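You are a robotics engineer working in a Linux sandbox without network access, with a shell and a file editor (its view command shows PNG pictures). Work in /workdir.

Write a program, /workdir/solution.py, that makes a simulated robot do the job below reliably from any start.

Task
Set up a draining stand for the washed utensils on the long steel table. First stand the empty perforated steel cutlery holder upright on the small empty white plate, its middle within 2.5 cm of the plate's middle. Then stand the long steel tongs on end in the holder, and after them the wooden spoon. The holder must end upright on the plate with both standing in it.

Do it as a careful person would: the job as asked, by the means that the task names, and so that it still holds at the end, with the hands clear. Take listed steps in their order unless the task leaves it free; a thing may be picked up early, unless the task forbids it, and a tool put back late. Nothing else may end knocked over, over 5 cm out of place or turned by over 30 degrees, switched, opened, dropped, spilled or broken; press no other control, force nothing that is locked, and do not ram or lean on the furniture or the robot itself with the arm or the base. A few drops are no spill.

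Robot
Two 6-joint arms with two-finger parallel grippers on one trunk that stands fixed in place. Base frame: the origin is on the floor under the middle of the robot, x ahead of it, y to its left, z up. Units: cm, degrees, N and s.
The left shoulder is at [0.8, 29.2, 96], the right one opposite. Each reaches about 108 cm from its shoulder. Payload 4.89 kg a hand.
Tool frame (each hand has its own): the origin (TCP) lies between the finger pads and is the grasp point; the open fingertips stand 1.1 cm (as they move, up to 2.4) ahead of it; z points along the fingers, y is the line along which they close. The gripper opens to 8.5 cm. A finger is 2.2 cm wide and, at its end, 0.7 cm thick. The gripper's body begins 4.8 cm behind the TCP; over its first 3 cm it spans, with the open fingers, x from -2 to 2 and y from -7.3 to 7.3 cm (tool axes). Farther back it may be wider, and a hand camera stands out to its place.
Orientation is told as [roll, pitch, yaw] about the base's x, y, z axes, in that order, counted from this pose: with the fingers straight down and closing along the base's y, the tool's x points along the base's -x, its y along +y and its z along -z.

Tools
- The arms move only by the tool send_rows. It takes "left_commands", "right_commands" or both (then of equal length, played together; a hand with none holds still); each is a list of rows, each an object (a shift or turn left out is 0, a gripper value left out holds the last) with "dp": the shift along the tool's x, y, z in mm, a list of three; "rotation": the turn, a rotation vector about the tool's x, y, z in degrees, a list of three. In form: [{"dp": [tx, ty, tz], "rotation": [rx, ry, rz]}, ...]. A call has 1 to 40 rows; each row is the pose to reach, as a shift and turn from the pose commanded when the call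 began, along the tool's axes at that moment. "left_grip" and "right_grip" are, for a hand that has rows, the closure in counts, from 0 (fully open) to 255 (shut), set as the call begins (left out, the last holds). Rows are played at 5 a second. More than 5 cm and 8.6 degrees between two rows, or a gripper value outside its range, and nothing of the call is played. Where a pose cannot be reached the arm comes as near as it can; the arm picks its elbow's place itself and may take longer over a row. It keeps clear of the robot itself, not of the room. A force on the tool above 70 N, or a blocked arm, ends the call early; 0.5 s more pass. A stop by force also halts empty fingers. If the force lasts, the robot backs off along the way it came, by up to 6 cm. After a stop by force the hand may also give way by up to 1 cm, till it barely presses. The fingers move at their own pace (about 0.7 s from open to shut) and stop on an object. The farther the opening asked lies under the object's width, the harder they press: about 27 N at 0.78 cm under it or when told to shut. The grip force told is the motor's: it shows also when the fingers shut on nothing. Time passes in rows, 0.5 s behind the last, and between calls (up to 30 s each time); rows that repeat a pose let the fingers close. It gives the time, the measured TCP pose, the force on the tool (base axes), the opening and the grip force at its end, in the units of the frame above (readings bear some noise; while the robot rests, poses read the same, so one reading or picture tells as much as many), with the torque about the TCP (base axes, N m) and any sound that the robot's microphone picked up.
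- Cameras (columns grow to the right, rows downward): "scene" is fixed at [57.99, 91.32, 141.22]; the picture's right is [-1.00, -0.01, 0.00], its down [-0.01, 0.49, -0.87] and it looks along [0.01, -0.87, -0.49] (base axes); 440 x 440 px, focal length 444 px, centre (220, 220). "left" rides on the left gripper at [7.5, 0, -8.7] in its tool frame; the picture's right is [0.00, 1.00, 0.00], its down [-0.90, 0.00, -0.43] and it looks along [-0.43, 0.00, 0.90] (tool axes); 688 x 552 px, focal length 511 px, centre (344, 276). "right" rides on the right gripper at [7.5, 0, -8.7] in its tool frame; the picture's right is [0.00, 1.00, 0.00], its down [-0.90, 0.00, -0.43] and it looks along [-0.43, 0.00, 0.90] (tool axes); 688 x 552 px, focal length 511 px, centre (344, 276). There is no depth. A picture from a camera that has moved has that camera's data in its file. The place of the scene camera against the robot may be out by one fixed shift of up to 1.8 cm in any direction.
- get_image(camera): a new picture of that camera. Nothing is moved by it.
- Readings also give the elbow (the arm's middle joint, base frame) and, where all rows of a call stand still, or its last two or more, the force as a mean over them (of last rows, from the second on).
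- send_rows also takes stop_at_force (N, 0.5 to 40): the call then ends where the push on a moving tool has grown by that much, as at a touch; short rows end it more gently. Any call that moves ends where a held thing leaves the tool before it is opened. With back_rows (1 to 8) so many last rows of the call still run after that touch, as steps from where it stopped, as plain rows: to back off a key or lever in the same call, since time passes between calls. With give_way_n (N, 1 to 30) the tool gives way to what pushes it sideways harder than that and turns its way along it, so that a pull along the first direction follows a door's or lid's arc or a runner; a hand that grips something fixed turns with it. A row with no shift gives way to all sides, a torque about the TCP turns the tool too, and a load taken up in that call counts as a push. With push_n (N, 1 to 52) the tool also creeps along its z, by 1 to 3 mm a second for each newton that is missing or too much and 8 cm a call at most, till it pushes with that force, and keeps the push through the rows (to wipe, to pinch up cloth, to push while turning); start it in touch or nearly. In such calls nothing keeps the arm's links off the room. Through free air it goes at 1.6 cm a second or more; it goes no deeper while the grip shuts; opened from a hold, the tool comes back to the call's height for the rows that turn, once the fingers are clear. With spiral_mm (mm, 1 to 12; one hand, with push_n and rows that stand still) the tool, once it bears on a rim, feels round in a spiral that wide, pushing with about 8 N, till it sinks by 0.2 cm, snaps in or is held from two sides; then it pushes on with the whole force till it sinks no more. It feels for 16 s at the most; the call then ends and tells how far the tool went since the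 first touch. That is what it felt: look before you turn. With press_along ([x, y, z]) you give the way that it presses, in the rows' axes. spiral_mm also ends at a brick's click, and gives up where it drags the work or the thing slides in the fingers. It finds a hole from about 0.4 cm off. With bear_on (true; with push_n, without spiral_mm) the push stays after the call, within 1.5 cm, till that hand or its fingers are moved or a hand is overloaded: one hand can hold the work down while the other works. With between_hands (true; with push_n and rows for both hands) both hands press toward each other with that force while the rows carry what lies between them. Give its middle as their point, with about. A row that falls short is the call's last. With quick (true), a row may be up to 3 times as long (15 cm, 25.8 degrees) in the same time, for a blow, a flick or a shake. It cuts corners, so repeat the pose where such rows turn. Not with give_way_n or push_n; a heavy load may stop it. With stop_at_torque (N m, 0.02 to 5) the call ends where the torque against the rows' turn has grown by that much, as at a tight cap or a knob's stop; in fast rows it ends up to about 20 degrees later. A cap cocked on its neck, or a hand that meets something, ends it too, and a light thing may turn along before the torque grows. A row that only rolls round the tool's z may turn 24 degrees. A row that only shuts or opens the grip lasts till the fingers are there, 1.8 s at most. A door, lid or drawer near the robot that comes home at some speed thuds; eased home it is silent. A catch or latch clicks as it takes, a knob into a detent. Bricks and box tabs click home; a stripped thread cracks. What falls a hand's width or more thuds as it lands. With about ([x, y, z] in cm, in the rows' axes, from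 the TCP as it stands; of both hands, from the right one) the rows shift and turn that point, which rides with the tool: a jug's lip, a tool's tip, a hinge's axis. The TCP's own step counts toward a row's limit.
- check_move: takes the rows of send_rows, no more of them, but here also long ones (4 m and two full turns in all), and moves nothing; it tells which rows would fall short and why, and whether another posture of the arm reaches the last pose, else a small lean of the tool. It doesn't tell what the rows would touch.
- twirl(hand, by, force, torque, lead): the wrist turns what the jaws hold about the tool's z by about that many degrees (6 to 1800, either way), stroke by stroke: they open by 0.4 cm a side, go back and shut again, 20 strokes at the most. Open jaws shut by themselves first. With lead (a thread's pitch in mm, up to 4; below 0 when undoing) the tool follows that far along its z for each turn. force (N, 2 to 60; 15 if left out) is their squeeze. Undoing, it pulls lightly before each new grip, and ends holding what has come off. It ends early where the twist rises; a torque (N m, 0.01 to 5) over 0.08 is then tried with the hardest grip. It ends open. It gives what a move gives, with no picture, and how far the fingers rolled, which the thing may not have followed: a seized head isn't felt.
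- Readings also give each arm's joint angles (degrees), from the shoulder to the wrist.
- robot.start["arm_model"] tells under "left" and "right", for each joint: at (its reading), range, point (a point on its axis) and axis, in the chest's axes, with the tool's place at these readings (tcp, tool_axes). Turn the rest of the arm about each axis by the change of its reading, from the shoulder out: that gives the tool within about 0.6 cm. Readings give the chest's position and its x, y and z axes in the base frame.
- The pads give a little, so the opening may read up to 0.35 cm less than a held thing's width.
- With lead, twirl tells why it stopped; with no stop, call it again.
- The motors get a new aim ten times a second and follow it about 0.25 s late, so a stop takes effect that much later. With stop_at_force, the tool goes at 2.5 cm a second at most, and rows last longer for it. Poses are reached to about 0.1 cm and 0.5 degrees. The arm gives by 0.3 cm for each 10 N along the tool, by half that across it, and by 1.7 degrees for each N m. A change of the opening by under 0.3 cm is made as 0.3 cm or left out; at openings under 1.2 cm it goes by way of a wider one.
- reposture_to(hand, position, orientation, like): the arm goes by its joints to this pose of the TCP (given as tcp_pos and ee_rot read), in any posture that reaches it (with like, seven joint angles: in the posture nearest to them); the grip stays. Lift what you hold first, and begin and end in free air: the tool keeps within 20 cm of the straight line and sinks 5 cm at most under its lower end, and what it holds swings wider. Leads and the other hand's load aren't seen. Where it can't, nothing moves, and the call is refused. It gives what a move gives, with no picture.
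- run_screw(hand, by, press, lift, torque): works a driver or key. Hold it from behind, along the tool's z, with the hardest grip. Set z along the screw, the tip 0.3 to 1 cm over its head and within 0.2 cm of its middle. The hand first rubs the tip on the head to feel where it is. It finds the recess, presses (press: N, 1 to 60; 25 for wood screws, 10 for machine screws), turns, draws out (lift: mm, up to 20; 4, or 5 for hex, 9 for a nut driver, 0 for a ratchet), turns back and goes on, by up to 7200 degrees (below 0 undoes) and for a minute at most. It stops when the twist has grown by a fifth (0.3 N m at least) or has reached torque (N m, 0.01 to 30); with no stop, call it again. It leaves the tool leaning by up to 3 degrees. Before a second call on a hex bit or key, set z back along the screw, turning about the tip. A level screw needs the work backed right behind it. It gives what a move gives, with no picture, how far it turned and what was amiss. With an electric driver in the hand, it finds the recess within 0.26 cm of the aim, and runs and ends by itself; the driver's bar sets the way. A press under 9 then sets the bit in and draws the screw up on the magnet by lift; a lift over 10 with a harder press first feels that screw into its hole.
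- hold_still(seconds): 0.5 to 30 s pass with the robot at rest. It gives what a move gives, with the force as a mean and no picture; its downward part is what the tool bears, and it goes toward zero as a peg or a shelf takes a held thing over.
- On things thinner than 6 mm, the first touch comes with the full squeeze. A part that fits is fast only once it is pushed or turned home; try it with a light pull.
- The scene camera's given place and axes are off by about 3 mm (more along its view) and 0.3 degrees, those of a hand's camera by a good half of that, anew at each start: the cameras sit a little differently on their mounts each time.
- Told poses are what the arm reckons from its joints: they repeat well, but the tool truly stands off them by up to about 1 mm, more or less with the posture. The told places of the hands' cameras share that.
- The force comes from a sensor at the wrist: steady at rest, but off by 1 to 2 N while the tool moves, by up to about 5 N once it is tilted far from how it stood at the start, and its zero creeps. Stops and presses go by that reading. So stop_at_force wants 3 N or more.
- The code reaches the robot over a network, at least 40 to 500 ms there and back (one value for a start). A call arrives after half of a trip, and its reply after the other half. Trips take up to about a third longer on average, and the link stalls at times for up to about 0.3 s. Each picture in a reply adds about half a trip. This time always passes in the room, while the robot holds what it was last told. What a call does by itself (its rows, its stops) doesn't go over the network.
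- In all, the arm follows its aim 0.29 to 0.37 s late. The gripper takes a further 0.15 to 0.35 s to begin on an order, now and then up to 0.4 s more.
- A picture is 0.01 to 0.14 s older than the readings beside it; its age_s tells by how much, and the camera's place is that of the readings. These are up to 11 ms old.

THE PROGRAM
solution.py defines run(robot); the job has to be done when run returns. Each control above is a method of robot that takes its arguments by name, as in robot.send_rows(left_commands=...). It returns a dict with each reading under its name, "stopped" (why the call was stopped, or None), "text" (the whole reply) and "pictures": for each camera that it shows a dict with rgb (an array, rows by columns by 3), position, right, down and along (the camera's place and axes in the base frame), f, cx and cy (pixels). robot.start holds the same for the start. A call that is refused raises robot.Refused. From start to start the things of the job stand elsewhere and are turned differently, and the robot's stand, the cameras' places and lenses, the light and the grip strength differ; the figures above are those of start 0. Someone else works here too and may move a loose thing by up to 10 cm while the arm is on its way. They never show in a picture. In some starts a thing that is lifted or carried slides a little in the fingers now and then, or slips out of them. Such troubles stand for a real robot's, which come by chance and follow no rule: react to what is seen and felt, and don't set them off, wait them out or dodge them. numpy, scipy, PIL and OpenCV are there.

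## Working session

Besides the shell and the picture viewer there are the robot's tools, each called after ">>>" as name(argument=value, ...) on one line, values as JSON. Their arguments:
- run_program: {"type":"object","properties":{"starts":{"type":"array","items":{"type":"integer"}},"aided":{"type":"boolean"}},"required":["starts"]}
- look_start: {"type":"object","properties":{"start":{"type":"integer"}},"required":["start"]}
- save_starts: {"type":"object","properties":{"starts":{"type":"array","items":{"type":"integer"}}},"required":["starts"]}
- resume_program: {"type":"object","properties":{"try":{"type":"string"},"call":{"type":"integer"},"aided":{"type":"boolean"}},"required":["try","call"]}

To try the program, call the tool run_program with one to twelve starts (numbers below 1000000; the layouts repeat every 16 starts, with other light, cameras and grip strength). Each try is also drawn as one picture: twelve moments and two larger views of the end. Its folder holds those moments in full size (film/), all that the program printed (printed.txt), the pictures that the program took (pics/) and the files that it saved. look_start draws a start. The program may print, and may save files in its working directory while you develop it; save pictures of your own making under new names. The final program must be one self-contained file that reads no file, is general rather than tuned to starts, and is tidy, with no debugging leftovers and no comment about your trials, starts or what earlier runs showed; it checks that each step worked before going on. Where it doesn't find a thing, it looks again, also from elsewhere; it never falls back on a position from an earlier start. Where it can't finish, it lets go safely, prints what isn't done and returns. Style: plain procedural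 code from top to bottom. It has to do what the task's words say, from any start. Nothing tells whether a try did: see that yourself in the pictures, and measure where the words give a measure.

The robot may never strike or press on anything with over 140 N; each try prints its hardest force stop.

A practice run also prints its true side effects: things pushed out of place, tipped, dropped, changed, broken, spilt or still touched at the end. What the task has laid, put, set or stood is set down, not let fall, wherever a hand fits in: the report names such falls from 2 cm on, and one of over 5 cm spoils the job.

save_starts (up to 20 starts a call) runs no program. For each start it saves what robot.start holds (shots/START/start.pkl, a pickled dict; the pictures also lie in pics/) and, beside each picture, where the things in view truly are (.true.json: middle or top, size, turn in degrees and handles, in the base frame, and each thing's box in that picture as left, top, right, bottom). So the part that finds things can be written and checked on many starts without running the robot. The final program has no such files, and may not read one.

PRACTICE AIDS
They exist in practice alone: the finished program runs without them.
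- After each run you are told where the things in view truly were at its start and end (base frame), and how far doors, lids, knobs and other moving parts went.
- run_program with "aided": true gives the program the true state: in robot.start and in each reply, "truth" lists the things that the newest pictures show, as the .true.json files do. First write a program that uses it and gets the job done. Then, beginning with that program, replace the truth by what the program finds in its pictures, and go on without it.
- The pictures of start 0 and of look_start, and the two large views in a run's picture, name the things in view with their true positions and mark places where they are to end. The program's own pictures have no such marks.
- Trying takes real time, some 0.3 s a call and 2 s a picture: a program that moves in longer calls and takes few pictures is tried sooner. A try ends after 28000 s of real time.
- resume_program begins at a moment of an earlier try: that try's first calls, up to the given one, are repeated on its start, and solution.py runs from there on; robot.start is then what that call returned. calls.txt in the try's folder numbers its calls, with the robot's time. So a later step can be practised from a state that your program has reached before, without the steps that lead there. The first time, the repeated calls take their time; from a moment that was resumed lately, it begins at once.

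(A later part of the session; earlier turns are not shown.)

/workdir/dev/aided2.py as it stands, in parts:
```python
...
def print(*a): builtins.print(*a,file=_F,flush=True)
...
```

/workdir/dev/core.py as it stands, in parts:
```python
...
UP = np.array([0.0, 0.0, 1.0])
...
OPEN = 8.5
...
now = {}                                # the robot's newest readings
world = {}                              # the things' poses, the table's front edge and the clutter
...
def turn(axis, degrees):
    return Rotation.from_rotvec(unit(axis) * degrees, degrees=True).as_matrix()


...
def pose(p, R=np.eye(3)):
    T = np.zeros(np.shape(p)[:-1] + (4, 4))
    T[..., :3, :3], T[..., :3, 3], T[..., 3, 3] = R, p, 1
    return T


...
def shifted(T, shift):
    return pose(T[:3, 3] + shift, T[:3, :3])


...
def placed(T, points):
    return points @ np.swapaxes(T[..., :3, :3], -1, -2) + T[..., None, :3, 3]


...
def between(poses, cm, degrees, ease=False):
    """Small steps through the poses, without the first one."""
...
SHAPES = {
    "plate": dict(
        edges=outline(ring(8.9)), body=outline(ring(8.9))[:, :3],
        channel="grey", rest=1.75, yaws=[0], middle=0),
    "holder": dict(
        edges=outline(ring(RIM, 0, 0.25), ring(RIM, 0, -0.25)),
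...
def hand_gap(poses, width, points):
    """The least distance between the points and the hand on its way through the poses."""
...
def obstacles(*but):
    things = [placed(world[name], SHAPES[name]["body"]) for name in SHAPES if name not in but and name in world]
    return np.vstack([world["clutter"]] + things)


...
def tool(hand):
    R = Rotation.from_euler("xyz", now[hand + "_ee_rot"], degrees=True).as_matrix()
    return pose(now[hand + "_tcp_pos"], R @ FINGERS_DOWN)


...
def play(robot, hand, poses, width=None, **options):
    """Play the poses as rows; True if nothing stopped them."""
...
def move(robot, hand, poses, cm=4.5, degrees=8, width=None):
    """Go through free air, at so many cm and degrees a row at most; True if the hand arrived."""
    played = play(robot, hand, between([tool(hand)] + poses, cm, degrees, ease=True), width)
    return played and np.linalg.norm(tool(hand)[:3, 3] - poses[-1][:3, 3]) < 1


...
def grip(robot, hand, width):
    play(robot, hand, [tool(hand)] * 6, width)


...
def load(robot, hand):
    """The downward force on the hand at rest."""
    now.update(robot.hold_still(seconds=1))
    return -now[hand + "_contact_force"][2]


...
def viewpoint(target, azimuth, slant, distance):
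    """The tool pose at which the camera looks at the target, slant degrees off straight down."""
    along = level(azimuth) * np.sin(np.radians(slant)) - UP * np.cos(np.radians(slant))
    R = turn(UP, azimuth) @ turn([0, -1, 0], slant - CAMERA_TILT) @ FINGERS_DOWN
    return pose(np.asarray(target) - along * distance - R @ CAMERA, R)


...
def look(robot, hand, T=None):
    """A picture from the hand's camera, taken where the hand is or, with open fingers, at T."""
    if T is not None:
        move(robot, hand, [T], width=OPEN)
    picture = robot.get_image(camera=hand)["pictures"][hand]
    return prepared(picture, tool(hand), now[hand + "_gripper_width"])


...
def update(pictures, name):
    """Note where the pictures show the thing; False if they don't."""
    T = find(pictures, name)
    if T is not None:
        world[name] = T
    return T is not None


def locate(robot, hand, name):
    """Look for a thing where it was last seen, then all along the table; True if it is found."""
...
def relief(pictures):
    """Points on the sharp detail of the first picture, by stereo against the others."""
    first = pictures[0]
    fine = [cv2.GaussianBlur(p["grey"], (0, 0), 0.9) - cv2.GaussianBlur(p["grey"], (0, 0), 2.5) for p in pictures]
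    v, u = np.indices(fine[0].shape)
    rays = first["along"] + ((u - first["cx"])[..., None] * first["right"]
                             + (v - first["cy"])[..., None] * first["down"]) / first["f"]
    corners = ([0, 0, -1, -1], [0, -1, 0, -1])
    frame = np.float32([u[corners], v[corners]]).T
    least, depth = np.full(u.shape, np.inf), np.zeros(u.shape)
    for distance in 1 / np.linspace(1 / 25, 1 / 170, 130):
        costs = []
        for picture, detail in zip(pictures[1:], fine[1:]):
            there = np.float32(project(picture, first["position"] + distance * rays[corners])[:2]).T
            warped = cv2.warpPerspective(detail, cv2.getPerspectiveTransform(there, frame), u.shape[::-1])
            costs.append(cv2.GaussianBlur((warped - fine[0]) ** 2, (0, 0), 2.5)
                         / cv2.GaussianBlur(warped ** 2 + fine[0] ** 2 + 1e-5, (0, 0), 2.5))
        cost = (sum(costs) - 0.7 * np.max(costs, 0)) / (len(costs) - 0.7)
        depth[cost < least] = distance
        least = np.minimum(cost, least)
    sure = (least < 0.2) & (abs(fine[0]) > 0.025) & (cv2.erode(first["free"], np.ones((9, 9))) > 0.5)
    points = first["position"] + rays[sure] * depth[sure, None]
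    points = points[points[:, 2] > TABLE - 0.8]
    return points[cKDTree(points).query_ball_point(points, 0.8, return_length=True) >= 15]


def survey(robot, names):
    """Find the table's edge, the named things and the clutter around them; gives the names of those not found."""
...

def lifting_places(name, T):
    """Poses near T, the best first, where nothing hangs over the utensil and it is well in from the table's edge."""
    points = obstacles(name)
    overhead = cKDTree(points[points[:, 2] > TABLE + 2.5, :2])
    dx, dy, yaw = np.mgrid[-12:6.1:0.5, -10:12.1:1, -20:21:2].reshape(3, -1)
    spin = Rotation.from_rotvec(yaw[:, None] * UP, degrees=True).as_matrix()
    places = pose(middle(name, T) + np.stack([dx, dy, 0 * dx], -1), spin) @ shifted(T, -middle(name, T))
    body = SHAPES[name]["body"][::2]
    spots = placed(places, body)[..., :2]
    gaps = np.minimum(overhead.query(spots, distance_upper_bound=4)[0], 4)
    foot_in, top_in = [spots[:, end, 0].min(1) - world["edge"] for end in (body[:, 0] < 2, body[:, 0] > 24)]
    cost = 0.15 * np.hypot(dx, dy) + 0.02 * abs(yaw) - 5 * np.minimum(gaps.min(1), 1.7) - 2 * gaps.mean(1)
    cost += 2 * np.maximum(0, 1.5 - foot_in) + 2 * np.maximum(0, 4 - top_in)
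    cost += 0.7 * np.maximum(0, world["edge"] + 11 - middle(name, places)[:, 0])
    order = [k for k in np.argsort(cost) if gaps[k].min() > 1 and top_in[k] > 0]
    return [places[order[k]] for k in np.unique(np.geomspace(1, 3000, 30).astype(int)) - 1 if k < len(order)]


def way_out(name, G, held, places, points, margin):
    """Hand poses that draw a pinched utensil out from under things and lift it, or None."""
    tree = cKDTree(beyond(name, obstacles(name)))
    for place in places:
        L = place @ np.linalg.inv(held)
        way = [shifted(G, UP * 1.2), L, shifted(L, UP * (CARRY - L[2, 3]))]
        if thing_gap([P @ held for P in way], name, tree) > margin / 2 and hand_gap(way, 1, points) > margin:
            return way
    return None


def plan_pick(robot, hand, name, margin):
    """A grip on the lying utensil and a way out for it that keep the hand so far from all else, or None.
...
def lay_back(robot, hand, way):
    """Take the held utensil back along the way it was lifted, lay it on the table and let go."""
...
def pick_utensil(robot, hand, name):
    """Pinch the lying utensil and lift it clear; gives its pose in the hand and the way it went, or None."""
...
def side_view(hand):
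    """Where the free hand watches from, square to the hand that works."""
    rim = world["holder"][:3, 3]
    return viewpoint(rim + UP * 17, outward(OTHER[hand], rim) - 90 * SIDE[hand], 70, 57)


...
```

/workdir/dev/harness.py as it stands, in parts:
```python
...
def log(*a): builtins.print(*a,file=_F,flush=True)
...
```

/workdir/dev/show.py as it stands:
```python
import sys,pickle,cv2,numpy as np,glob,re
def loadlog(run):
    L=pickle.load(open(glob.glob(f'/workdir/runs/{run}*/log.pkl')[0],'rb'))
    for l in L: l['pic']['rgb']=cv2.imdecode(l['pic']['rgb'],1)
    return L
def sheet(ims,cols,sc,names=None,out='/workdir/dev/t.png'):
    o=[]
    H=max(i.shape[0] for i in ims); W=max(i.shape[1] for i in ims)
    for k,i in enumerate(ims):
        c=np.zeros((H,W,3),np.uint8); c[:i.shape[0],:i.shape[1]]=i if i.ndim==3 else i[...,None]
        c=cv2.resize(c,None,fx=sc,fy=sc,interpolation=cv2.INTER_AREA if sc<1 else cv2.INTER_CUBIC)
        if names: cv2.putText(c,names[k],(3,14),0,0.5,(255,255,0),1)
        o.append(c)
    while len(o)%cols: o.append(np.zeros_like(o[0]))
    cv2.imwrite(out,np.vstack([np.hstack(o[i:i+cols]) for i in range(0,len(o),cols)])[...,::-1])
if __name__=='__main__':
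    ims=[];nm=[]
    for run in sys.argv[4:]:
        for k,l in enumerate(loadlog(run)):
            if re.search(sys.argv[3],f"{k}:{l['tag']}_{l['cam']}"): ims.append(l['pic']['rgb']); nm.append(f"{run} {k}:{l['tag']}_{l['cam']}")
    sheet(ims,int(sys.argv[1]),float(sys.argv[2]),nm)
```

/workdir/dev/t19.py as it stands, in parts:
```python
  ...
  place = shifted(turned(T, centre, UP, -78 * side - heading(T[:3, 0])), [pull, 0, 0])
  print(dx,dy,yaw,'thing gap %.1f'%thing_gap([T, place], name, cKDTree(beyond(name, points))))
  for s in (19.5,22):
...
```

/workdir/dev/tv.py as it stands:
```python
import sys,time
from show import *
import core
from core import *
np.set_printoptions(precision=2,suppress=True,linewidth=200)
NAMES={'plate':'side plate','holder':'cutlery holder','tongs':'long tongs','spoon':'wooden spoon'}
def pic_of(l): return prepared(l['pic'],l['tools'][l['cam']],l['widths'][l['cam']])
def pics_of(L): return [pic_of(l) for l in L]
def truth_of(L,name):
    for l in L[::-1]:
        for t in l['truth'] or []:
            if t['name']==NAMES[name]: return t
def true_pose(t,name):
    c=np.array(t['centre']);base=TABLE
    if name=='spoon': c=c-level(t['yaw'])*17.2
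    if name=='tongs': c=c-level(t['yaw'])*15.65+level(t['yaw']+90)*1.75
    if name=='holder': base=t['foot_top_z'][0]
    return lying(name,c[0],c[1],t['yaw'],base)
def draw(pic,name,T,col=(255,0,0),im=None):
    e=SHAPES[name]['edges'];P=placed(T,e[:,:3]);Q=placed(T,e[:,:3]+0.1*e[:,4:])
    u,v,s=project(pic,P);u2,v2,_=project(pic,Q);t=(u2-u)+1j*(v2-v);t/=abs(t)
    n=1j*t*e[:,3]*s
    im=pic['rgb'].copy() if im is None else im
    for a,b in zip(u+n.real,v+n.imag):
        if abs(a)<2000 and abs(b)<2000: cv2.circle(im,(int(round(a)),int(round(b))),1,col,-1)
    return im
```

```bash
cd /workdir/dev; mkdir -p /tmp/v7 && cp core_v7.py /tmp/v7/core.py && cp tv.py show.py t8.py /tmp/v7/ && sed -i 's#\.\./runs#/workdir/runs#' /tmp/v7/t8.py && (cd /tmp/v7; python3 t8.py 032_start40 | cut -c1-200 | head -10; python3 t8.py 039_start59 | cut -c1-200 | head -10); cat t21.py
```

```text
[-0.02  0.04  0.  ]
5.3 6.1 -11 none; 0.9: False 4.4s
7 3 -10 none; 0.9: False 5.0s
7 6 -5 none; 0.9: False 4.9s
4 8 -12 none; 0.9: False 4.1s
6 7 8 none; 0.9: False 4.9s
0 0 0 G [ 68.69 -46.48  88.03] roll 15 handgap 1.0 com 4.5 tg 1.1 yaw -79 y -23.0 1.8s
0.4 0 0 G [ 69.09 -46.48  88.03] roll 15 handgap 0.6 com 4.4 tg 1.2 yaw -81 y -23.9 1.9s
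-1.7 3 -6 G [ 67.25 -46.01  87.63] roll 0 handgap 0.3 com 4.8 tg 0.7 yaw -81 y -22.9 1.5s
3.4 6.7 -8 none; 0.9: False 4.1s
[-5.02  0.04  0.  ]
5.3 6.1 -11 drag [ 75.69 -38.63  87.17] gap 0.6 -> 66.9 yaw -78 com 3.5 slant 53 tg 1.7 then G [ 65.99 -40.18  87.79] roll 5 handgap 0.8 com 4.5 tg 1.1 yaw -80 y -22.8 3.1s
7 3 -10 none; 0.9: False 3.9s
7 6 -5 none; 0.9: False 4.0s
4 8 -12 none; 0.9: False 3.2s
6 7 8 none; 0.9: False 3.8s
0 0 0 G [ 68.69 -46.48  88.03] roll 15 handgap 1.0 com 4.5 tg 1.1 yaw -79 y -23.0 1.4s
0.4 0 0 G [ 69.09 -46.48  88.03] roll 15 handgap 0.6 com 4.9 tg 0.5 yaw -81 y -22.9 1.5s
-1.7 3 -6 G [ 67.25 -46.01  87.63] roll 0 handgap 0.3 com 4.8 tg 0.7 yaw -81 y -22.9 1.2s
3.4 6.7 -8 drag [ 73.9  -37.07  87.17] gap 2.2 -> 66.8 yaw -78 com 3.5 slant 53 tg 1.5 then G [ 65.99 -39.58  87.79] roll 5 handgap 0.7 com 4.5 tg 1.2 yaw -80 y -23.2 2.9s
from tv import *
import pickle,glob,sys
core.reachable=lambda *a:True
core.thing_gap=lambda *a:9
for run in sys.argv[1:]:
  W=pickle.load(open(glob.glob(f'../runs/{run}*/world.pkl')[0],'rb')); world.update(W)
  if run.startswith('038'): T0=lying('tongs',67.6,-27.1,-77)
  else:
    L=loadlog(run);k=[i for i,l in enumerate(L) if l['tag']=='locate'][0];world.update(L[k]['world']);T0=true_pose(truth_of(L[:10],'tongs'),'tongs')
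  out=[]
  for dx,dy,yaw in [(5.3,6.1,-11),(7,3,-10),(7,6,-5),(4,8,-12),(3.4,6.7,-8),(6,8,0),(2,6,10),(0,8,0)]:
    T=world['tongs']=shifted(turned(T0,middle('tongs',T0),UP,yaw),[dx,dy,0])
    d=plan_drag(None,'right','tongs')
    out.append(d and 's%.0f sl%.0f g%.1f'%((d[0][:3,3]-T[:3,3])@level(heading(T[:3,0])-7),np.degrees(np.arccos(-d[0][2,2])),hand_gap([backed(d[0],25),d[0]],HOOK,obstacles('tongs'))))
  print(run,out)
```

```bash
cd /workdir/dev; cat > t24.py <<'E'
from tv import *
import pickle,glob,sys,inspect as I
import importlib
src=open('core.py').read()
fn=src[src.index('def lifting_places'):src.index('def way_out')]
for run in sys.argv[1:]:
  W=pickle.load(open(glob.glob(f'../runs/{run}*/world.pkl')[0],'rb'))
  L=loadlog(run);k=[i for i,l in enumerate(L) if l['tag']=='locate'][0];world.update(L[k]['world']);world['clutter']=W['clutter']
  T0=true_pose(truth_of(L[:10],'tongs'),'tongs'); sh=np.array([T0[0,3]-67.6,T0[1,3]+27.1,0]); world['tongs']=T0; e=64.6+sh[0]
  core.reachable=lambda *a:True
  a,b=np.array([70.6,-27.5,86.2])+sh,np.array([76.2,-45.4,95.7])+sh
  H=cKDTree(a+np.linspace(0,1.3,80)[:,None]*(b-a))
  def tg(T): return H.query(placed(T,SHAPES['tongs']['body']))[0].min()-1.2
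  for edge,w in [(60,0.7),(60,1.5),(60,3),(75,0.7),(75,1.5),(75,3)]:
    exec(fn.replace('0.7 * np.max',f'{w} * np.max'),core.__dict__); core.ON_EDGE=edge
    p=plan_pick(None,'right','tongs',1.4); U=p[3][1]@p[2]
    q=placed(U,np.array([[0,-0.35,0],[18.5,-2.6,0],[31.6,-4.2,0],[31.6,4.2,0],[16.5,0,0]]))
    P=obstacles('tongs');P=P[P[:,2]>87.5]
    print(run,edge,w,'foot,pinch,tip,far,com',q[:,0]-e,'y %.1f'%(U[1,3]-sh[1]),'gap %.1f'%cKDTree(P[:,:2]).query(placed(U,SHAPES['tongs']['body'])[:,:2])[0].min(),'fallen %.1f'%min(tg(shifted(U,UP*z)) for z in range(12)),'hand %.1f'%hand_gap(p[3][1:],1,P))
E
python3 t24.py 032_start40 039_start59 039_start61
```

```text
032_start40 60 0.7 foot,pinch,tip,far,com [ 2.1   4.7   6.54 10.53  5.54] y -24.2 gap 2.0 fallen 1.2 hand 4.6
032_start40 60 1.5 foot,pinch,tip,far,com [ 2.1   4.7   6.54 10.53  5.54] y -24.2 gap 2.0 fallen 1.2 hand 4.6
032_start40 60 3 foot,pinch,tip,far,com [ 2.6   5.2   7.04 11.03  6.04] y -24.2 gap 1.5 fallen 0.7 hand 4.1
032_start40 75 0.7 foot,pinch,tip,far,com [2.6  5.19 7.03 9.03 5.47] y -26.2 gap 1.8 fallen 2.0 hand 8.0
032_start40 75 1.5 foot,pinch,tip,far,com [ 2.54  5.78  8.07 10.02  5.97] y -25.3 gap 1.7 fallen 1.7 hand 4.5
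032_start40 75 3 foot,pinch,tip,far,com [ 3.04  6.28  8.57 10.52  6.47] y -24.3 gap 1.6 fallen 1.0 hand 3.3
039_start59 60 0.7 foot,pinch,tip,far,com [ 2.1   4.7   6.54 10.53  5.54] y -24.2 gap 1.7 fallen 1.2 hand 4.5
039_start59 60 1.5 foot,pinch,tip,far,com [ 2.1   4.7   6.54 10.53  5.54] y -24.2 gap 1.7 fallen 1.2 hand 4.5
039_start59 60 3 foot,pinch,tip,far,com [ 2.6   5.2   7.04 11.03  6.04] y -24.2 gap 1.4 fallen 0.7 hand 4.0
039_start59 75 0.7 foot,pinch,tip,far,com [2.6  5.19 7.03 9.03 5.47] y -25.2 gap 2.0 fallen 1.9 hand 6.4
039_start59 75 1.5 foot,pinch,tip,far,com [ 2.54  5.78  8.07 10.02  5.97] y -24.3 gap 2.0 fallen 1.5 hand 3.8
039_start59 75 3 foot,pinch,tip,far,com [ 2.48  6.36  9.11 11.    6.47] y -24.4 gap 1.4 fallen 0.9 hand 3.2
039_start61 60 0.7 foot,pinch,tip,far,com [ 2.66  4.62  6.   10.04  5.54] y -24.1 gap 1.6 fallen 1.2 hand 4.2
039_start61 60 1.5 foot,pinch,tip,far,com [ 2.66  4.62  6.   10.04  5.54] y -24.1 gap 1.6 fallen 1.2 hand 4.2
039_start61 60 3 foot,pinch,tip,far,com [ 2.66  4.62  6.   10.04  5.54] y -24.1 gap 1.6 fallen 1.2 hand 4.2
039_start61 75 0.7 foot,pinch,tip,far,com [2.6  5.19 7.03 9.03 5.47] y -26.2 gap 1.5 fallen 2.0 hand 6.5
039_start61 75 1.5 foot,pinch,tip,far,com [2.6  5.19 7.03 9.03 5.47] y -26.2 gap 1.5 fallen 2.0 hand 6.5
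039_start61 75 3 foot,pinch,tip,far,com [ 2.54  5.78  8.07 10.02  5.97] y -24.3 gap 1.7 fallen 1.5 hand 3.3
```

```bash
cd /workdir/dev; sed -i 's/cost += 0.7 \* np.maximum(0, world\["edge"\]/cost += 1.5 * np.maximum(0, world["edge"]/' core.py; cat > diag.py <<'E'

def _truth(robot,hand='right'):
    q=robot.get_image(camera=hand)
    log('TRUTH',[(t['name'][:9],t['centre'],t['yaw'],t['tilt']) for t in q['truth'] if t['name'] in ('griddle turner','long tongs')])
def _run(robot):
    now.update(robot.start)
    log(survey(robot,SHAPES), world['edge'])
    move(robot,'left',[side_view('left')],width=OPEN)
    laid=0
    for k in range(6):
        if not locate(robot,'right','tongs'): break
        _truth(robot)
        p=pick_utensil(robot,'right','tongs')
        if p:
            look(robot,'right'); _truth(robot)
            if laid: break
            lay_back(robot,'right',p[1]); laid=1
E
cat core.py harness.py diag.py > ../solution.py; cd ..; grep -n "locate\|plan_pick" runs/029_start39/out.txt | head; sed -n 45,62p runs/029_start39/calls.txt; sed -n 50,80p runs/032_start44/calls.txt;  grep -n "locate\|plan_pick" runs/032_start44/out.txt | head -4
```

```text
74:  pic 23 locate right
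76:  pic 24 locate right
78:  locate['right', 'tongs'] -> True cpu 1.6
80:  plan_pick['right', 'tongs'] -> [<[ 63.59 -46.24  88.03] x[-0.19  0.92  0.33]>,2.40,<[17.37  0.31  8.94] x[-0.93  0.12 -0.34]>,[<[ 63.59 -46.24  89.23] x[-0.19  0.92  0.33]>,<[ 60.95 -43.5   90.53] x[-0.29  0.9   0.33]>,<[ 60.95 -43.5  121.  ] x[-0.29  0.9   0.33]>]] cpu 1.9
99:  pic 28 locate right
101:  pic 29 locate right
103:  locate['right', 'tongs'] -> True cpu 1.9
105:  plan_pick['right', 'tongs'] -> [<[ 65.22 -48.13  88.03] x[-0.3   0.9   0.33]>,2.40,<[20.19  0.31  9.96] x[-0.93  0.12 -0.34]>,[<[ 65.22 -48.13  89.23] x[-0.3   0.9   0.33]>,<[ 61.49 -46.07  90.53] x[-0.26  0.91  0.33]>,<[ 61.49 -46.07 121.  ] x[-0.26  0.91  0.33]>]] cpu 1.9
125:  pic 33 locate right
127:  pic 34 locate right
45 67.8 s send_rows
46 67.9 s get_image
47 68.3 s get_image
48 75.2 s send_rows
49 77.7 s send_rows
50 79.4 s send_rows
51 81.6 s send_rows
52 84.5 s send_rows
53 84.6 s get_image
54 86.4 s send_rows
55 86.4 s get_image
56 88.7 s send_rows
57 91.9 s send_rows
58 92.0 s get_image
59 93.7 s send_rows
60 93.8 s get_image
61 97.4 s check_move
62 101.3 s send_rows
50 68.4 s send_rows
51 70.4 s send_rows
52 70.4 s get_image
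53 72.4 s send_rows
54 72.5 s get_image
55 72.9 s get_image
56 73.2 s check_move
57 74.3 s send_rows
58 76.3 s send_rows
59 76.4 s get_image
60 78.4 s send_rows
61 78.5 s get_image
62 78.8 s get_image
63 79.1 s check_move
64 80.3 s send_rows
65 82.2 s send_rows
66 82.3 s get_image
67 84.3 s send_rows
68 84.3 s get_image
69 84.7 s get_image
70 91.2 s send_rows
71 93.5 s send_rows
72 95.3 s send_rows
73 97.4 s send_rows
74 100.4 s send_rows
75 100.5 s get_image
76 102.3 s send_rows
77 102.4 s get_image
78 104.7 s send_rows
79 107.9 s send_rows
80 108.0 s get_image
103:  pic 32 locate right
105:  pic 33 locate right
107:  locate['right', 'tongs'] -> True cpu 1.5
109:  plan_pick['right', 'tongs'] -> [<[ 68.5  -46.35  88.03] x[-0.19  0.93  0.33]>,2.40,<[17.37  0.31  8.94] x[-0.93  0.12 -0.34]>,[<[ 68.5  -46.35  89.23] x[-0.19  0.93  0.33]>,<[ 66.88 -42.25  90.53] x[-0.15  0.93  0.33]>,<[ 66.88 -42.25 121.  ] x[-0.15  0.93  0.33]>]] cpu 1.7
```

>>> resume_program(try="047_start76", call=74, aided=true)

```text
start 76: the program ran to its end; ended at 269 s after 85 calls; force stops 0; side effects: long tongs on the floor; picture: runs/050_start76/film.png
truly, at the start (base frame, cm): cutlery holder middle [82.7, 30.7, 91.8], turned -87.0 degrees; side plate middle [75.6, -1.2, 85.9], turned -165.0 degrees; long tongs middle [69.4, -42.7, 86.3], turned -77.0 degrees; wooden spoon middle [71.0, 30.8, 85.8], turned -90.0 degrees
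truly, at the end (base frame, cm): cutlery holder middle [75.8, -1.3, 92.5], turned -108.0 degrees; side plate middle [75.6, -1.2, 85.9], turned -165.0 degrees; long tongs middle [30.2, -23.9, 0.6], turned 111.0 degrees; wooden spoon middle [71.0, 30.8, 85.8], turned -90.0 degrees; serving spoon middle [83.4, -40.7, 100.0], turned 119.0 degrees; griddle turner middle [76.2, -45.3, 95.7], turned -73.0 degrees
truly, parts that move: tongs arm turns from 0 (shut) to 14 (open) degrees: -0 at the start, -0 to -0 on the way, -0 at the end; sanitiser spray trigger turns from 0 (shut) to 20 (open) degrees: -0 at the start, -0 to -0 on the way, -0 at the end
```

```bash
cd /workdir; grep -v "^  pic\|  fit" runs/050_start76/out.txt | cut -c1-200 | sed -n 16,70p
```

```text
  survey[] -> [] cpu 17.7
[] 64.75
t=174.5 l [54.68, 34.97, 134.55] [0.5, -44.7, -59.9] w 8.53 F [1.1, -0.6, -0.2]    
t=176.2 r [60.33, -38.09, 123.91] [-0.2, -5.6, -0.2] w 8.53 F [-0.4, 0.3, -0.7]    
t=178.1 r [66.68, -48.04, 126.35] [0.5, 4.3, 0.1] w 8.53 F [-1.0, -0.1, -0.6]    
  locate['right', 'tongs'] -> True cpu 1.5
TRUTH [('long tong', [69.4, -42.7, 86.3], -77.0, 0), ('griddle t', [77.3, -44.5, 99.4], -75.0, 9)]
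  reachable['right'] -> True cpu 0.0
  plan_pick['right', 'tongs'] -> [<[ 68.68 -46.34  88.03] x[-0.18  0.93  0.33]>,2.40,<[17.37  0.31  8.94] x[-0.93  0.12 -0.34]>,[<[ 68.68 -46.34  89.23] x[-0.18  0.93  0.33]>,<[ 67.29 -43.59  90.56] x
t=184.8 r [62.47, -57.36, 115.38] [15.7, 19.0, -78.8] w 2.44 F [0.4, 0.1, 0.2]    
t=187.3 r [65.56, -51.77, 101.65] [16.1, 19.1, -78.6] w 2.44 F [-0.6, -0.5, 0.5]    
t=189.2 r [67.47, -48.17, 92.58] [15.9, 19.5, -79.1] w 2.44 F [-0.4, -0.2, 0.4]    
t=192.4 r [68.27, -46.71, 88.92] [15.9, 19.5, -78.6] w 2.44 F [-0.1, -0.7, 0.5] {'stop_at_force': 5}   
t=196.8 r [68.5, -46.4, 88.0] [15.8, 19.2, -79.0] w 2.44 F [0.1, -0.4, 1.2] {'stop_at_force': 4}  STOP stopped in row 19 (right hand): the force on the tool changed by as mu 
t=197.8 r [68.52, -46.4, 88.18] [15.9, 19.1, -79.0] w 2.44 F [-0.2, -0.2, 0.0]    
  reach_down['right', 'tongs'] -> True cpu 0.4 ([69.4, -42.7, 86.3], -77.0, 0, [85.0, 87.6])
t=200.5 r [68.61, -46.39, 88.21] [15.8, 19.1, -79.0] w 0.23 F [-0.4, -0.4, 0.2]    
t=203.8 r [67.24, -43.57, 90.47] [61.5, 9.8, -64.5] w 0.23 F [0.9, 1.1, -2.3]    
t=206.4 r [67.18, -43.57, 101.47] [61.5, 9.8, -64.6] w 0.0 F [1.0, 1.2, -1.9]   STOP stopped in row 10 (right hand): the held thing left the tool; the comm 
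t=209.6 r [67.24, -43.58, 121.04] [61.5, 9.8, -64.6] w 0.0 F [0.9, 1.1, -2.3]    ['heard: thud, thud, thud']
t=213.8 r [60.37, -38.12, 123.92] [0.3, -5.6, -0.2] w 8.47 F [-0.3, 0.6, -0.6]    
t=215.7 r [66.73, -48.04, 126.45] [-0.3, 4.4, -0.2] w 8.47 F [-0.9, 0.0, -1.0]    
t=219.5 r [51.22, -38.07, 117.74] [0.2, -21.5, 0.0] w 8.47 F [0.4, 0.4, -0.3]    
t=221.3 r [56.82, -48.1, 121.98] [-0.1, -11.6, 0.3] w 8.47 F [-0.9, 1.3, 0.2]    
t=226.4 l [44.0, 33.99, 124.97] [-0.2, 0.1, -0.2] w 8.53 F [0.0, -0.3, 0.9]    
t=230.6 r [57.95, -0.01, 122.58] [-0.1, -9.8, -0.1] w 8.47 F [-0.6, 0.9, -0.7]    
t=232.4 r [64.06, -9.98, 125.54] [0.2, 0.5, 0.0] w 8.47 F [-0.7, 0.5, -0.4]    
t=235.8 r [57.94, -25.03, 122.68] [0.0, -9.5, 0.0] w 8.47 F [-0.5, 1.2, -0.8]    
t=237.6 r [64.08, -34.99, 125.62] [0.0, 0.1, 0.1] w 8.47 F [-0.9, 0.2, -0.1]    
t=241.0 r [57.85, -50.0, 122.7] [-0.1, -9.6, -0.1] w 8.47 F [-0.5, 1.3, -0.1]    
t=242.8 r [64.05, -59.96, 125.54] [0.1, 0.8, 0.0] w 8.47 F [-0.8, 0.5, -1.2]    
t=247.2 r [44.0, -34.07, 124.84] [-0.3, 0.0, -0.1] w 8.47 F [-0.1, -0.3, -1.1]    
t=249.9 l [58.0, 10.03, 122.57] [0.1, -9.7, 0.1] w 8.53 F [-1.1, -0.3, -0.3]    
t=251.9 l [64.04, -0.05, 125.58] [0.2, 0.3, 0.1] w 8.53 F [0.0, 0.2, 1.0]    
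t=256.5 l [57.96, 35.06, 122.63] [-0.3, -9.4, -0.1] w 8.53 F [-0.7, -1.1, 0.3]    
t=258.3 l [64.04, 25.02, 125.43] [0.2, 0.3, -0.1] w 8.53 F [-1.4, 0.2, 0.2]    
t=263.0 l [57.8, 59.97, 122.67] [-0.1, -9.5, 0.4] w 8.53 F [-0.8, -1.2, 0.4]    
t=265.0 l [64.0, 49.95, 125.58] [0.1, 0.1, -0.4] w 8.53 F [-0.2, 0.5, 0.4]    
t=269.1 l [44.06, 34.0, 125.06] [0.1, 0.1, 0.1] w 8.53 F [0.1, 0.1, 0.4]    
  locate['right', 'tongs'] -> False cpu 11.6
END [('plate', ([75.6, -1.2, 85.9], -165.0, 0, [85.0, 86.8])), ('holder', ([75.8, -1.3, 92.5], -108.0, 0, [85.7, 99.2])), ('tongs', ([30.2, -23.9, 0.6], 111.0, 90, [-3.7, 4.9])), ('spoon', ([71.0, 30.
```

```bash
cd /workdir/dev; cat > diag.py <<'E'

def _truth(robot,hand='left'):
    q=robot.get_image(camera=hand)
    log('TRUTH',q.get('time'),[(t['name'][:9],t['centre'],t['yaw'],t['tilt']) for t in q['truth'] if t['name'] in ('griddle turner','long tongs','tongs arm')])
def _run(robot):
    now.update(robot.start)
    move(robot,'left',[viewpoint([72,-40,92],-75,62,62)],width=OPEN)
    _truth(robot)
    grip(robot,'right',0.2); log(now['right_finger_force'])
    grip(robot,'right',0.2); log(now['right_finger_force'])
    G=tool('right')
    L=pose([66.54,-42.24,90.5],turn(UP,-2)@G[:3,:3])
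    move(robot,'right',[shifted(G,UP*1.0),L],cm=2.4,degrees=6)
    _truth(robot)
    for k in range(1,22):
        ok=play(robot,'right',[shifted(L,UP*(2+0.5*k))] if k>1 else between([L,shifted(L,UP*2.5)],1,5))
        log(now['right_finger_force'])
        _truth(robot)
        if not ok or now['right_finger_force']<3: break
    for k in range(5): _truth(robot)
E
cat core.py harness.py diag.py > ../solution.py
```

```text
(no output)
```

>>> resume_program(try="047_start76", call=88, aided=true)

```text
start 76: the program crashed; ended at 158 s after 2 calls; force stops 0; side effects: none; picture: runs/051_start76/film.png
truly, at the start (base frame, cm): cutlery holder middle [82.7, 30.7, 91.8], turned -87.0 degrees; side plate middle [75.6, -1.2, 85.9], turned -165.0 degrees; long tongs middle [69.4, -42.7, 86.3], turned -77.0 degrees; wooden spoon middle [71.0, 30.8, 85.8], turned -90.0 degrees
truly, at the end (base frame, cm): cutlery holder middle [75.8, -1.3, 92.5], turned -108.0 degrees; side plate middle [75.6, -1.2, 85.9], turned -165.0 degrees; long tongs middle [69.4, -42.7, 86.3], turned -77.0 degrees; wooden spoon middle [71.0, 30.8, 85.8], turned -90.0 degrees; tongs arm middle [74.3, -44.0, 86.0], turned to -0.0 degrees (shut 0.0, open 14.0); griddle turner middle [77.3, -44.5, 99.4], turned -75.0 degrees; table spoon middle [77.5, -63.0, 93.7], turned -82.0 degrees; marker pen middle [68.6, -66.8, 85.9], turned -156.0 degrees; table fork middle [83.9, -58.8, 94.9], turned -105.0 degrees; tall steel pot middle [89.1, -39.9, 95.0], turned -90.0 degrees; serving spoon middle [83.4, -40.7, 100.0], turned 119.0 degrees; table fork middle [76.7, -66.5, 97.0], turned 103.0 degrees; serving spoon middle [85.8, -43.4, 99.7], turned 92.0 degrees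; table fork middle [79.2, -66.7, 96.4], turned 101.0 degrees; serving spoon middle [85.0, -37.2, 99.3], turned 136.0 degrees; table spoon middle [74.9, -70.0, 97.2], turned 67.0 degrees
truly, parts that move: tongs arm turns from 0 (shut) to 14 (open) degrees: -0 at the start, -0 to -0 on the way, -0 at the end
Traceback (most recent call last):
  File "solution.py", line 1061, in run
    try: _run(robot)
         ~~~~^^^^^^^
  File "solution.py", line 1074, in _run
    _truth(robot)
    ~~~~~~^^^^^^^
  File "solution.py", line 1070, in _truth
    log('TRUTH',q.get('time'),[(t['name'][:9],t['centre'],t['yaw'],t['tilt']) for t in q['truth'] if t['name'] in ('griddle turner','long tongs','tongs arm')])
                                                          ~^^^^^^^
KeyError: 'yaw'
```

```bash
cd /workdir; cat runs/051_start76/out.txt | cut -c1-220
```

```text
t=157.9 l [60.72, 2.04, 118.6] [-0.1, -36.6, -75.1] w 8.53 F [0.7, 1.0, 0.0]    
Traceback (most recent call last):
  File "solution.py", line 1061, in run
    try: _run(robot)
         ~~~~^^^^^^^
  File "solution.py", line 1074, in _run
    _truth(robot)
    ~~~~~~^^^^^^^
  File "solution.py", line 1070, in _truth
    log('TRUTH',q.get('time'),[(t['name'][:9],t['centre'],t['yaw'],t['tilt']) for t in q['truth'] if t['name'] in ('griddle turner','long tongs','tongs arm')])
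                                                          ~^^^^^^^
KeyError: 'yaw'

END [('plate', ([75.6, -1.2, 85.9], -165.0, 0, [85.0, 86.8])), ('holder', ([75.8, -1.3, 92.5], -108.0, 0, [85.7, 99.2])), ('tongs', ([69.4, -42.7, 86.3], -77.0, 0, [85.0, 87.6])), ('spoon', ([71.0, 30.8, 85.8], -90.0, 0,
```

```bash
cd /workdir/dev; sed -i "s/t\['yaw'\],t\['tilt'\]) for t in q/t.get('yaw'),t.get('tilt'),t.get('foot_top_z')) for t in q/; s/('griddle turner','long tongs','tongs arm')/('long tongs','tongs arm')/" diag.py; cat core.py harness.py diag.py > ../solution.py
```

```text
(no output)
```

>>> resume_program(try="047_start76", call=88, aided=true)

```text
start 76: the program ran to its end; ended at 187 s after 53 calls; force stops 0; side effects: long tongs is still touched; picture: runs/052_start76/film.png
truly, at the start (base frame, cm): cutlery holder middle [82.7, 30.7, 91.8], turned -87.0 degrees; side plate middle [75.6, -1.2, 85.9], turned -165.0 degrees; long tongs middle [69.4, -42.7, 86.3], turned -77.0 degrees; wooden spoon middle [71.0, 30.8, 85.8], turned -90.0 degrees
truly, at the end (base frame, cm): cutlery holder middle [75.8, -1.3, 92.5], turned -108.0 degrees; side plate middle [75.6, -1.2, 85.9], turned -165.0 degrees; long tongs middle [67.2, -38.6, 101.1], turned -79.0 degrees; wooden spoon middle [71.0, 30.8, 85.8], turned -90.0 degrees; tongs arm middle [71.9, -40.1, 102.0], turned to -0.0 degrees (shut 0.0, open 14.0); griddle turner middle [77.2, -44.5, 99.4], turned -74.0 degrees; serving spoon middle [83.4, -40.7, 100.0], turned 119.0 degrees; serving spoon middle [85.0, -37.2, 99.3], turned 136.0 degrees; serving spoon middle [85.8, -43.4, 99.7], turned 92.0 degrees; serving spoon middle [88.5, -45.7, 100.0], turned -65.0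 degrees; serving spoon middle [88.7, -34.9, 100.4], turned 99.0 degrees; serving spoon middle [89.9, -37.5, 98.3], turned 75.0 degrees; tall steel pot middle [89.1, -39.9, 95.0], turned -90.0 degrees; serving spoon middle [82.8, -56.6, 101.5], turned -77.0 degrees; table fork middle [76.7, -66.5, 97.0], turned 103.0 degrees; serving spoon middle [92.2, -44.4, 99.6], turned -10.0 degrees
truly, parts that move: tongs arm turns from 0 (shut) to 14 (open) degrees: -0 at the start, -0 to -0 on the way, -0 at the end
```

```bash
cd /workdir; cat runs/052_start76/out.txt | cut -c1-220
```

```text
t=157.9 l [60.72, 2.03, 118.58] [-0.1, -36.6, -75.1] w 8.53 F [0.8, 1.1, 0.0]    
TRUTH None [('long tong', [69.4, -42.7, 86.3], -77.0, 0, [85.0, 87.6]), ('tongs arm', [74.3, -44.0, 86.0], None, None, None)]
t=160.7 r [68.64, -46.37, 88.22] [15.8, 19.2, -78.6] w 0.29 F [0.0, -0.2, 0.1]    
22.4
t=162.7 r [68.64, -46.36, 88.22] [15.8, 19.2, -78.6] w 0.29 F [-0.1, -0.4, 0.0]    
22.5
t=164.2 r [66.54, -42.25, 90.43] [15.7, 19.5, -80.7] w 0.23 F [-0.3, -0.7, -1.3]    
TRUTH None [('long tong', [67.2, -38.6, 88.6], -79.0, 13, [86.5, 90.8]), ('tongs arm', [71.9, -40.1, 89.4], None, None, None)]
t=165.7 r [66.56, -42.23, 93.05] [16.2, 19.0, -80.5] w 0.23 F [-0.1, -0.6, -1.6]    
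22.7
TRUTH None [('long tong', [67.2, -38.6, 91.2], -79.0, 14, [88.9, 93.5]), ('tongs arm', [71.9, -40.1, 92.1], None, None, None)]
t=166.7 r [66.43, -42.25, 93.51] [15.7, 19.4, -80.7] w 0.23 F [0.0, -0.9, -2.0]    
22.7
TRUTH None [('long tong', [67.1, -38.6, 91.7], -79.0, 13, [89.5, 93.9]), ('tongs arm', [71.8, -40.1, 92.5], None, None, None)]
t=167.8 r [66.62, -42.21, 93.97] [15.7, 19.3, -80.7] w 0.23 F [-0.1, -0.9, -1.6]    
22.4
TRUTH None [('long tong', [67.3, -38.6, 92.2], -79.0, 13, [89.9, 94.4]), ('tongs arm', [72.0, -40.1, 93.0], None, None, None)]
t=168.8 r [66.52, -42.22, 94.5] [15.7, 19.3, -80.7] w 0.23 F [-0.4, -0.3, -1.4]    
22.5
TRUTH None [('long tong', [67.2, -38.6, 92.7], -79.0, 13, [90.5, 94.9]), ('tongs arm', [71.9, -40.1, 93.5], None, None, None)]
t=169.9 r [66.53, -42.26, 95.04] [16.2, 18.8, -80.5] w 0.23 F [0.2, -0.5, -1.4]    
22.2
TRUTH None [('long tong', [67.2, -38.7, 93.2], -79.0, 14, [90.8, 95.6]), ('tongs arm', [71.9, -40.1, 94.1], None, None, None)]
t=170.9 r [66.52, -42.26, 95.45] [15.6, 19.2, -80.7] w 0.23 F [0.7, -0.3, -1.6]    
22.8
TRUTH None [('long tong', [67.2, -38.6, 93.6], -79.0, 13, [91.4, 95.9]), ('tongs arm', [71.9, -40.1, 94.5], None, None, None)]
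t=172.0 r [66.59, -42.25, 96.03] [15.6, 19.2, -80.7] w 0.23 F [-0.1, 0.0, -1.5]    
22.7
TRUTH None [('long tong', [67.2, -38.6, 94.2], -79.0, 13, [92.0, 96.5]), ('tongs arm', [72.0, -40.1, 95.0], None, None, None)]
t=173.0 r [66.58, -42.25, 96.5] [16.1, 19.2, -80.0] w 0.23 F [-0.5, 0.0, -1.4]    
22.9
TRUTH None [('long tong', [67.2, -38.6, 94.7], -78.0, 14, [92.4, 97.0]), ('tongs arm', [71.9, -40.1, 95.6], None, None, None)]
t=174.1 r [66.46, -42.23, 96.99] [16.0, 19.1, -80.6] w 0.23 F [0.2, -0.9, -1.2]    
22.7
TRUTH None [('long tong', [67.1, -38.6, 95.2], -79.0, 14, [92.9, 97.5]), ('tongs arm', [71.9, -40.1, 96.0], None, None, None)]
t=175.1 r [66.55, -42.23, 97.52] [15.4, 19.1, -80.8] w 0.23 F [-0.8, -0.4, -1.5]    
22.8
TRUTH None [('long tong', [67.2, -38.6, 95.7], -79.0, 13, [93.4, 98.0]), ('tongs arm', [71.9, -40.1, 96.5], None, None, None)]
t=176.2 r [66.55, -42.23, 97.98] [15.9, 19.6, -80.6] w 0.23 F [-0.5, -0.2, -1.6]    
22.7
TRUTH None [('long tong', [67.2, -38.6, 96.2], -79.0, 14, [94.0, 98.4]), ('tongs arm', [71.9, -40.1, 97.1], None, None, None)]
t=177.2 r [66.54, -42.2, 98.49] [15.8, 19.0, -80.7] w 0.23 F [-0.7, -0.4, -1.8]    
23.1
TRUTH None [('long tong', [67.2, -38.6, 96.7], -79.0, 14, [94.3, 99.0]), ('tongs arm', [71.9, -40.1, 97.5], None, None, None)]
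t=178.2 r [66.57, -42.21, 99.01] [15.8, 19.0, -80.6] w 0.23 F [-0.3, 0.0, -1.4]    
22.2
TRUTH None [('long tong', [67.2, -38.6, 97.2], -79.0, 14, [94.9, 99.5]), ('tongs arm', [71.9, -40.1, 98.1], None, None, None)]
t=179.3 r [66.47, -42.34, 99.51] [15.8, 19.5, -80.6] w 0.23 F [-0.2, 0.1, -1.3]    
22.5
TRUTH None [('long tong', [67.1, -38.7, 97.7], -79.0, 14, [95.5, 99.9]), ('tongs arm', [71.9, -40.2, 98.6], None, None, None)]
t=180.3 r [66.57, -42.2, 99.98] [15.8, 19.5, -80.7] w 0.23 F [-0.7, -0.1, -1.9]    
22.6
TRUTH None [('long tong', [67.2, -38.6, 98.2], -79.0, 14, [96.0, 100.4]), ('tongs arm', [72.0, -40.1, 99.0], None, None, None)]
t=181.4 r [66.57, -42.2, 100.48] [15.7, 18.9, -80.7] w 0.23 F [-0.1, -0.5, -2.0]    
22.5
TRUTH None [('long tong', [67.2, -38.6, 98.7], -79.0, 14, [96.3, 101.0]), ('tongs arm', [72.0, -40.1, 99.5], None, None, None)]
t=182.4 r [66.51, -42.28, 101.04] [15.7, 18.9, -80.7] w 0.23 F [0.2, 0.0, -1.3]    
22.9
TRUTH None [('long tong', [67.2, -38.7, 99.2], -79.0, 14, [96.9, 101.6]), ('tongs arm', [71.9, -40.2, 100.1], None, None, None)]
t=183.5 r [66.53, -42.22, 101.53] [16.2, 19.4, -80.0] w 0.23 F [-0.8, -0.1, -1.6]    
22.4
TRUTH None [('long tong', [67.2, -38.6, 99.7], -78.0, 14, [97.5, 102.0]), ('tongs arm', [71.9, -40.0, 100.6], None, None, None)]
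t=184.5 r [66.5, -42.21, 101.97] [15.6, 19.4, -80.7] w 0.23 F [-0.4, -0.1, -1.6]    
23.2
TRUTH None [('long tong', [67.2, -38.6, 100.2], -79.0, 14, [97.9, 102.4]), ('tongs arm', [71.9, -40.1, 101.0], None, None, None)]
t=185.6 r [66.61, -42.29, 102.51] [15.6, 19.3, -80.7] w 0.23 F [-0.1, -0.4, -1.2]    
22.9
TRUTH None [('long tong', [67.3, -38.7, 100.7], -79.0, 14, [98.5, 102.9]), ('tongs arm', [72.0, -40.2, 101.6], None, None, None)]
t=186.6 r [66.48, -42.2, 102.98] [16.1, 18.8, -80.6] w 0.23 F [-0.3, -0.7, -1.7]    
22.7
TRUTH None [('long tong', [67.2, -38.6, 101.2], -79.0, 14, [98.8, 103.6]), ('tongs arm', [71.9, -40.1, 102.1], None, None, None)]
TRUTH None [('long tong', [67.2, -38.6, 101.1], -79.0, 14, [98.7, 103.6]), ('tongs arm', [71.9, -40.1, 102.0], None, None, None)]
TRUTH None [('long tong', [67.2, -38.6, 101.2], -79.0, 14, [98.7, 103.6]), ('tongs arm', [71.9, -40.1, 102.1], None, None, None)]
TRUTH None [('long tong', [67.2, -38.6, 101.2], -79.0, 14, [98.7, 103.6]), ('tongs arm', [71.9, -40.1, 102.1], None, None, None)]
TRUTH None [('long tong', [67.2, -38.6, 101.1], -79.0, 14, [98.7, 103.5]), ('tongs arm', [71.9, -40.1, 102.0], None, None, None)]
TRUTH None [('long tong', [67.2, -38.6, 101.1], -79.0, 14, [98.7, 103.5]), ('tongs arm', [71.9, -40.1, 102.0], None, None, None)]
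END [('plate', ([75.6, -1.2, 85.9], -165.0, 0, [85.0, 86.8])), ('holder', ([75.8, -1.3, 92.5], -108.0, 0, [85.7, 99.2])), ('tongs', ([67.2, -38.6, 101.2], -79.0, 14, [98.8, 103.6])), ('spoon', ([71.0, 30.8, 85.8], -90.0,
```

```bash
cd /workdir/dev; python3 - <<'E'
s=open('diag.py').read()
s=s[:s.index("    for k in range(1,22):")].replace("    grip(robot,'right',0.2); log(now['right_finger_force'])\n","",1)+'''    move(robot,'right',[shifted(L,UP*30.5)],cm=2); log(now['right_finger_force'])
    for k in range(5): _truth(robot)
'''
open('diag.py','w').write(s)
E
cat core.py harness.py diag.py > ../solution.py
```

```text
(no output)
```

>>> resume_program(try="047_start76", call=88, aided=true)

```text
start 76: the program ran to its end; ended at 169 s after 11 calls; force stops 0; side effects: long tongs is still touched; picture: runs/053_start76/film.png
truly, at the start (base frame, cm): cutlery holder middle [82.7, 30.7, 91.8], turned -87.0 degrees; side plate middle [75.6, -1.2, 85.9], turned -165.0 degrees; long tongs middle [69.4, -42.7, 86.3], turned -77.0 degrees; wooden spoon middle [71.0, 30.8, 85.8], turned -90.0 degrees
truly, at the end (base frame, cm): cutlery holder middle [75.8, -1.3, 92.5], turned -108.0 degrees; side plate middle [75.6, -1.2, 85.9], turned -165.0 degrees; long tongs middle [67.2, -38.6, 118.7], turned -80.0 degrees; wooden spoon middle [71.0, 30.8, 85.8], turned -90.0 degrees; tongs arm middle [71.9, -40.1, 119.7], turned to -0.0 degrees (shut 0.0, open 14.0); serving spoon middle [83.4, -40.7, 100.0], turned 119.0 degrees; griddle turner middle [77.2, -44.5, 99.4], turned -74.0 degrees; serving spoon middle [85.0, -37.2, 99.3], turned 136.0 degrees; serving spoon middle [85.8, -43.4, 99.7], turned 92.0 degrees; serving spoon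 middle [88.5, -45.7, 100.0], turned -65.0 degrees; serving spoon middle [88.7, -34.9, 100.4], turned 99.0 degrees; serving spoon middle [89.9, -37.5, 98.3], turned 75.0 degrees; serving spoon middle [92.2, -44.4, 99.6], turned -10.0 degrees; serving spoon middle [82.8, -56.6, 101.5], turned -77.0 degrees; serving spoon middle [95.0, -40.8, 100.0], turned -29.0 degrees; serving spoon middle [94.8, -37.8, 100.0], turned -26.0 degrees
truly, parts that move: tongs arm turns from 0 (shut) to 14 (open) degrees: -0 at the start, -0 to -0 on the way, -0 at the end
```

```bash
cd /workdir; cat runs/053_start76/out.txt | cut -c1-220
```

```text
t=157.9 l [60.72, 2.03, 118.58] [-0.1, -36.6, -75.1] w 8.53 F [0.8, 1.1, 0.0]    
TRUTH None [('long tong', [69.4, -42.7, 86.3], -77.0, 0, [85.0, 87.6]), ('tongs arm', [74.3, -44.0, 86.0], None, None, None)]
t=160.7 r [68.64, -46.37, 88.22] [15.8, 19.2, -78.6] w 0.29 F [0.0, -0.2, 0.1]    
22.4
t=162.5 r [66.54, -42.23, 90.47] [15.7, 19.5, -80.5] w 0.23 F [-0.3, -1.0, -0.4]    
TRUTH None [('long tong', [67.2, -38.6, 88.7], -79.0, 13, [86.5, 90.8]), ('tongs arm', [71.9, -40.1, 89.5], None, None, None)]
t=167.9 r [66.36, -42.22, 121.03] [16.2, 18.9, -80.9] w 0.23 F [-0.5, 0.0, -1.3]    
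22.8
TRUTH None [('long tong', [67.2, -38.6, 118.7], -80.0, 14, [115.2, 122.1]), ('tongs arm', [71.9, -40.1, 119.7], None, None, None)]
TRUTH None [('long tong', [67.2, -38.6, 118.7], -80.0, 14, [115.2, 122.2]), ('tongs arm', [71.9, -40.1, 119.7], None, None, None)]
TRUTH None [('long tong', [67.2, -38.6, 118.7], -80.0, 14, [115.2, 122.2]), ('tongs arm', [71.9, -40.1, 119.7], None, None, None)]
TRUTH None [('long tong', [67.2, -38.6, 118.7], -80.0, 14, [115.2, 122.2]), ('tongs arm', [71.9, -40.1, 119.7], None, None, None)]
TRUTH None [('long tong', [67.2, -38.6, 118.7], -80.0, 14, [115.2, 122.1]), ('tongs arm', [71.9, -40.1, 119.7], None, None, None)]
END [('plate', ([75.6, -1.2, 85.9], -165.0, 0, [85.0, 86.8])), ('holder', ([75.8, -1.3, 92.5], -108.0, 0, [85.7, 99.2])), ('tongs', ([67.2, -38.6, 118.7], -80.0, 14, [115.2, 122.2])), ('spoon', ([71.0, 30.8, 85.8], -90.0
```

```bash
cd /workdir/dev; cat > diag.py <<'E'

def _truth(robot,hand='left'):
    q=robot.get_image(camera=hand)
    log('TRUTH',[(t['name'][:9],t['centre'],t.get('yaw'),t.get('tilt'),t.get('foot_top_z')) for t in q['truth'] if t['name'] in ('long tongs','griddle turner')])
def _run(robot):
    now.update(robot.start)
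    G=tool('right')
    move(robot,'left',[viewpoint([G[0,3]+3.4,G[1,3]+6.4,92],-75,62,62)],width=OPEN)
    _truth(robot)
    grip(robot,'right',0.2); log(now['right_finger_force'])
    G=tool('right')
    L=pose(G[:3,3]+[-2.1,4.1,2.3],turn(UP,-2)@G[:3,:3])
    move(robot,'right',[shifted(G,UP*1.0),L],cm=2.4,degrees=6)
    _truth(robot)
    move(robot,'right',[shifted(L,UP*30.5)],cm=2); log(now['right_finger_force'])
    for k in range(3): _truth(robot)
E
cat core.py harness.py diag.py > ../solution.py; cd ..; sed -n 63,74p runs/029_start39/calls.txt; sed -n 85,98p runs/032_start44/calls.txt; python3 - <<'E'
import json
for k in ('074','092'):
    print(json.load(open(f'/workdir/runs/047_start74/pics/{k}_right.json'))['position'])
E
```

```text
63 103.7 s send_rows
64 104.0 s get_image
65 106.1 s send_rows
66 106.2 s get_image
67 109.2 s send_rows
68 113.4 s send_rows
69 114.4 s send_rows
70 114.4 s get_image
71 117.1 s send_rows
72 118.6 s send_rows
73 123.3 s send_rows
74 124.2 s send_rows
85 119.4 s send_rows
86 119.5 s get_image
87 121.3 s send_rows
88 121.4 s get_image
89 124.5 s send_rows
90 128.8 s send_rows
91 129.8 s send_rows
92 129.8 s get_image
93 132.3 s send_rows
94 133.9 s send_rows
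95 138.7 s send_rows
96 139.7 s send_rows
97 143.8 s send_rows
98 143.9 s get_imageTraceback (most recent call last):
  File "<stdin>", line 3, in <module>
FileNotFoundError: [Errno 2] No such file or directory: '/workdir/runs/047_start74/pics/074_right.json'
```

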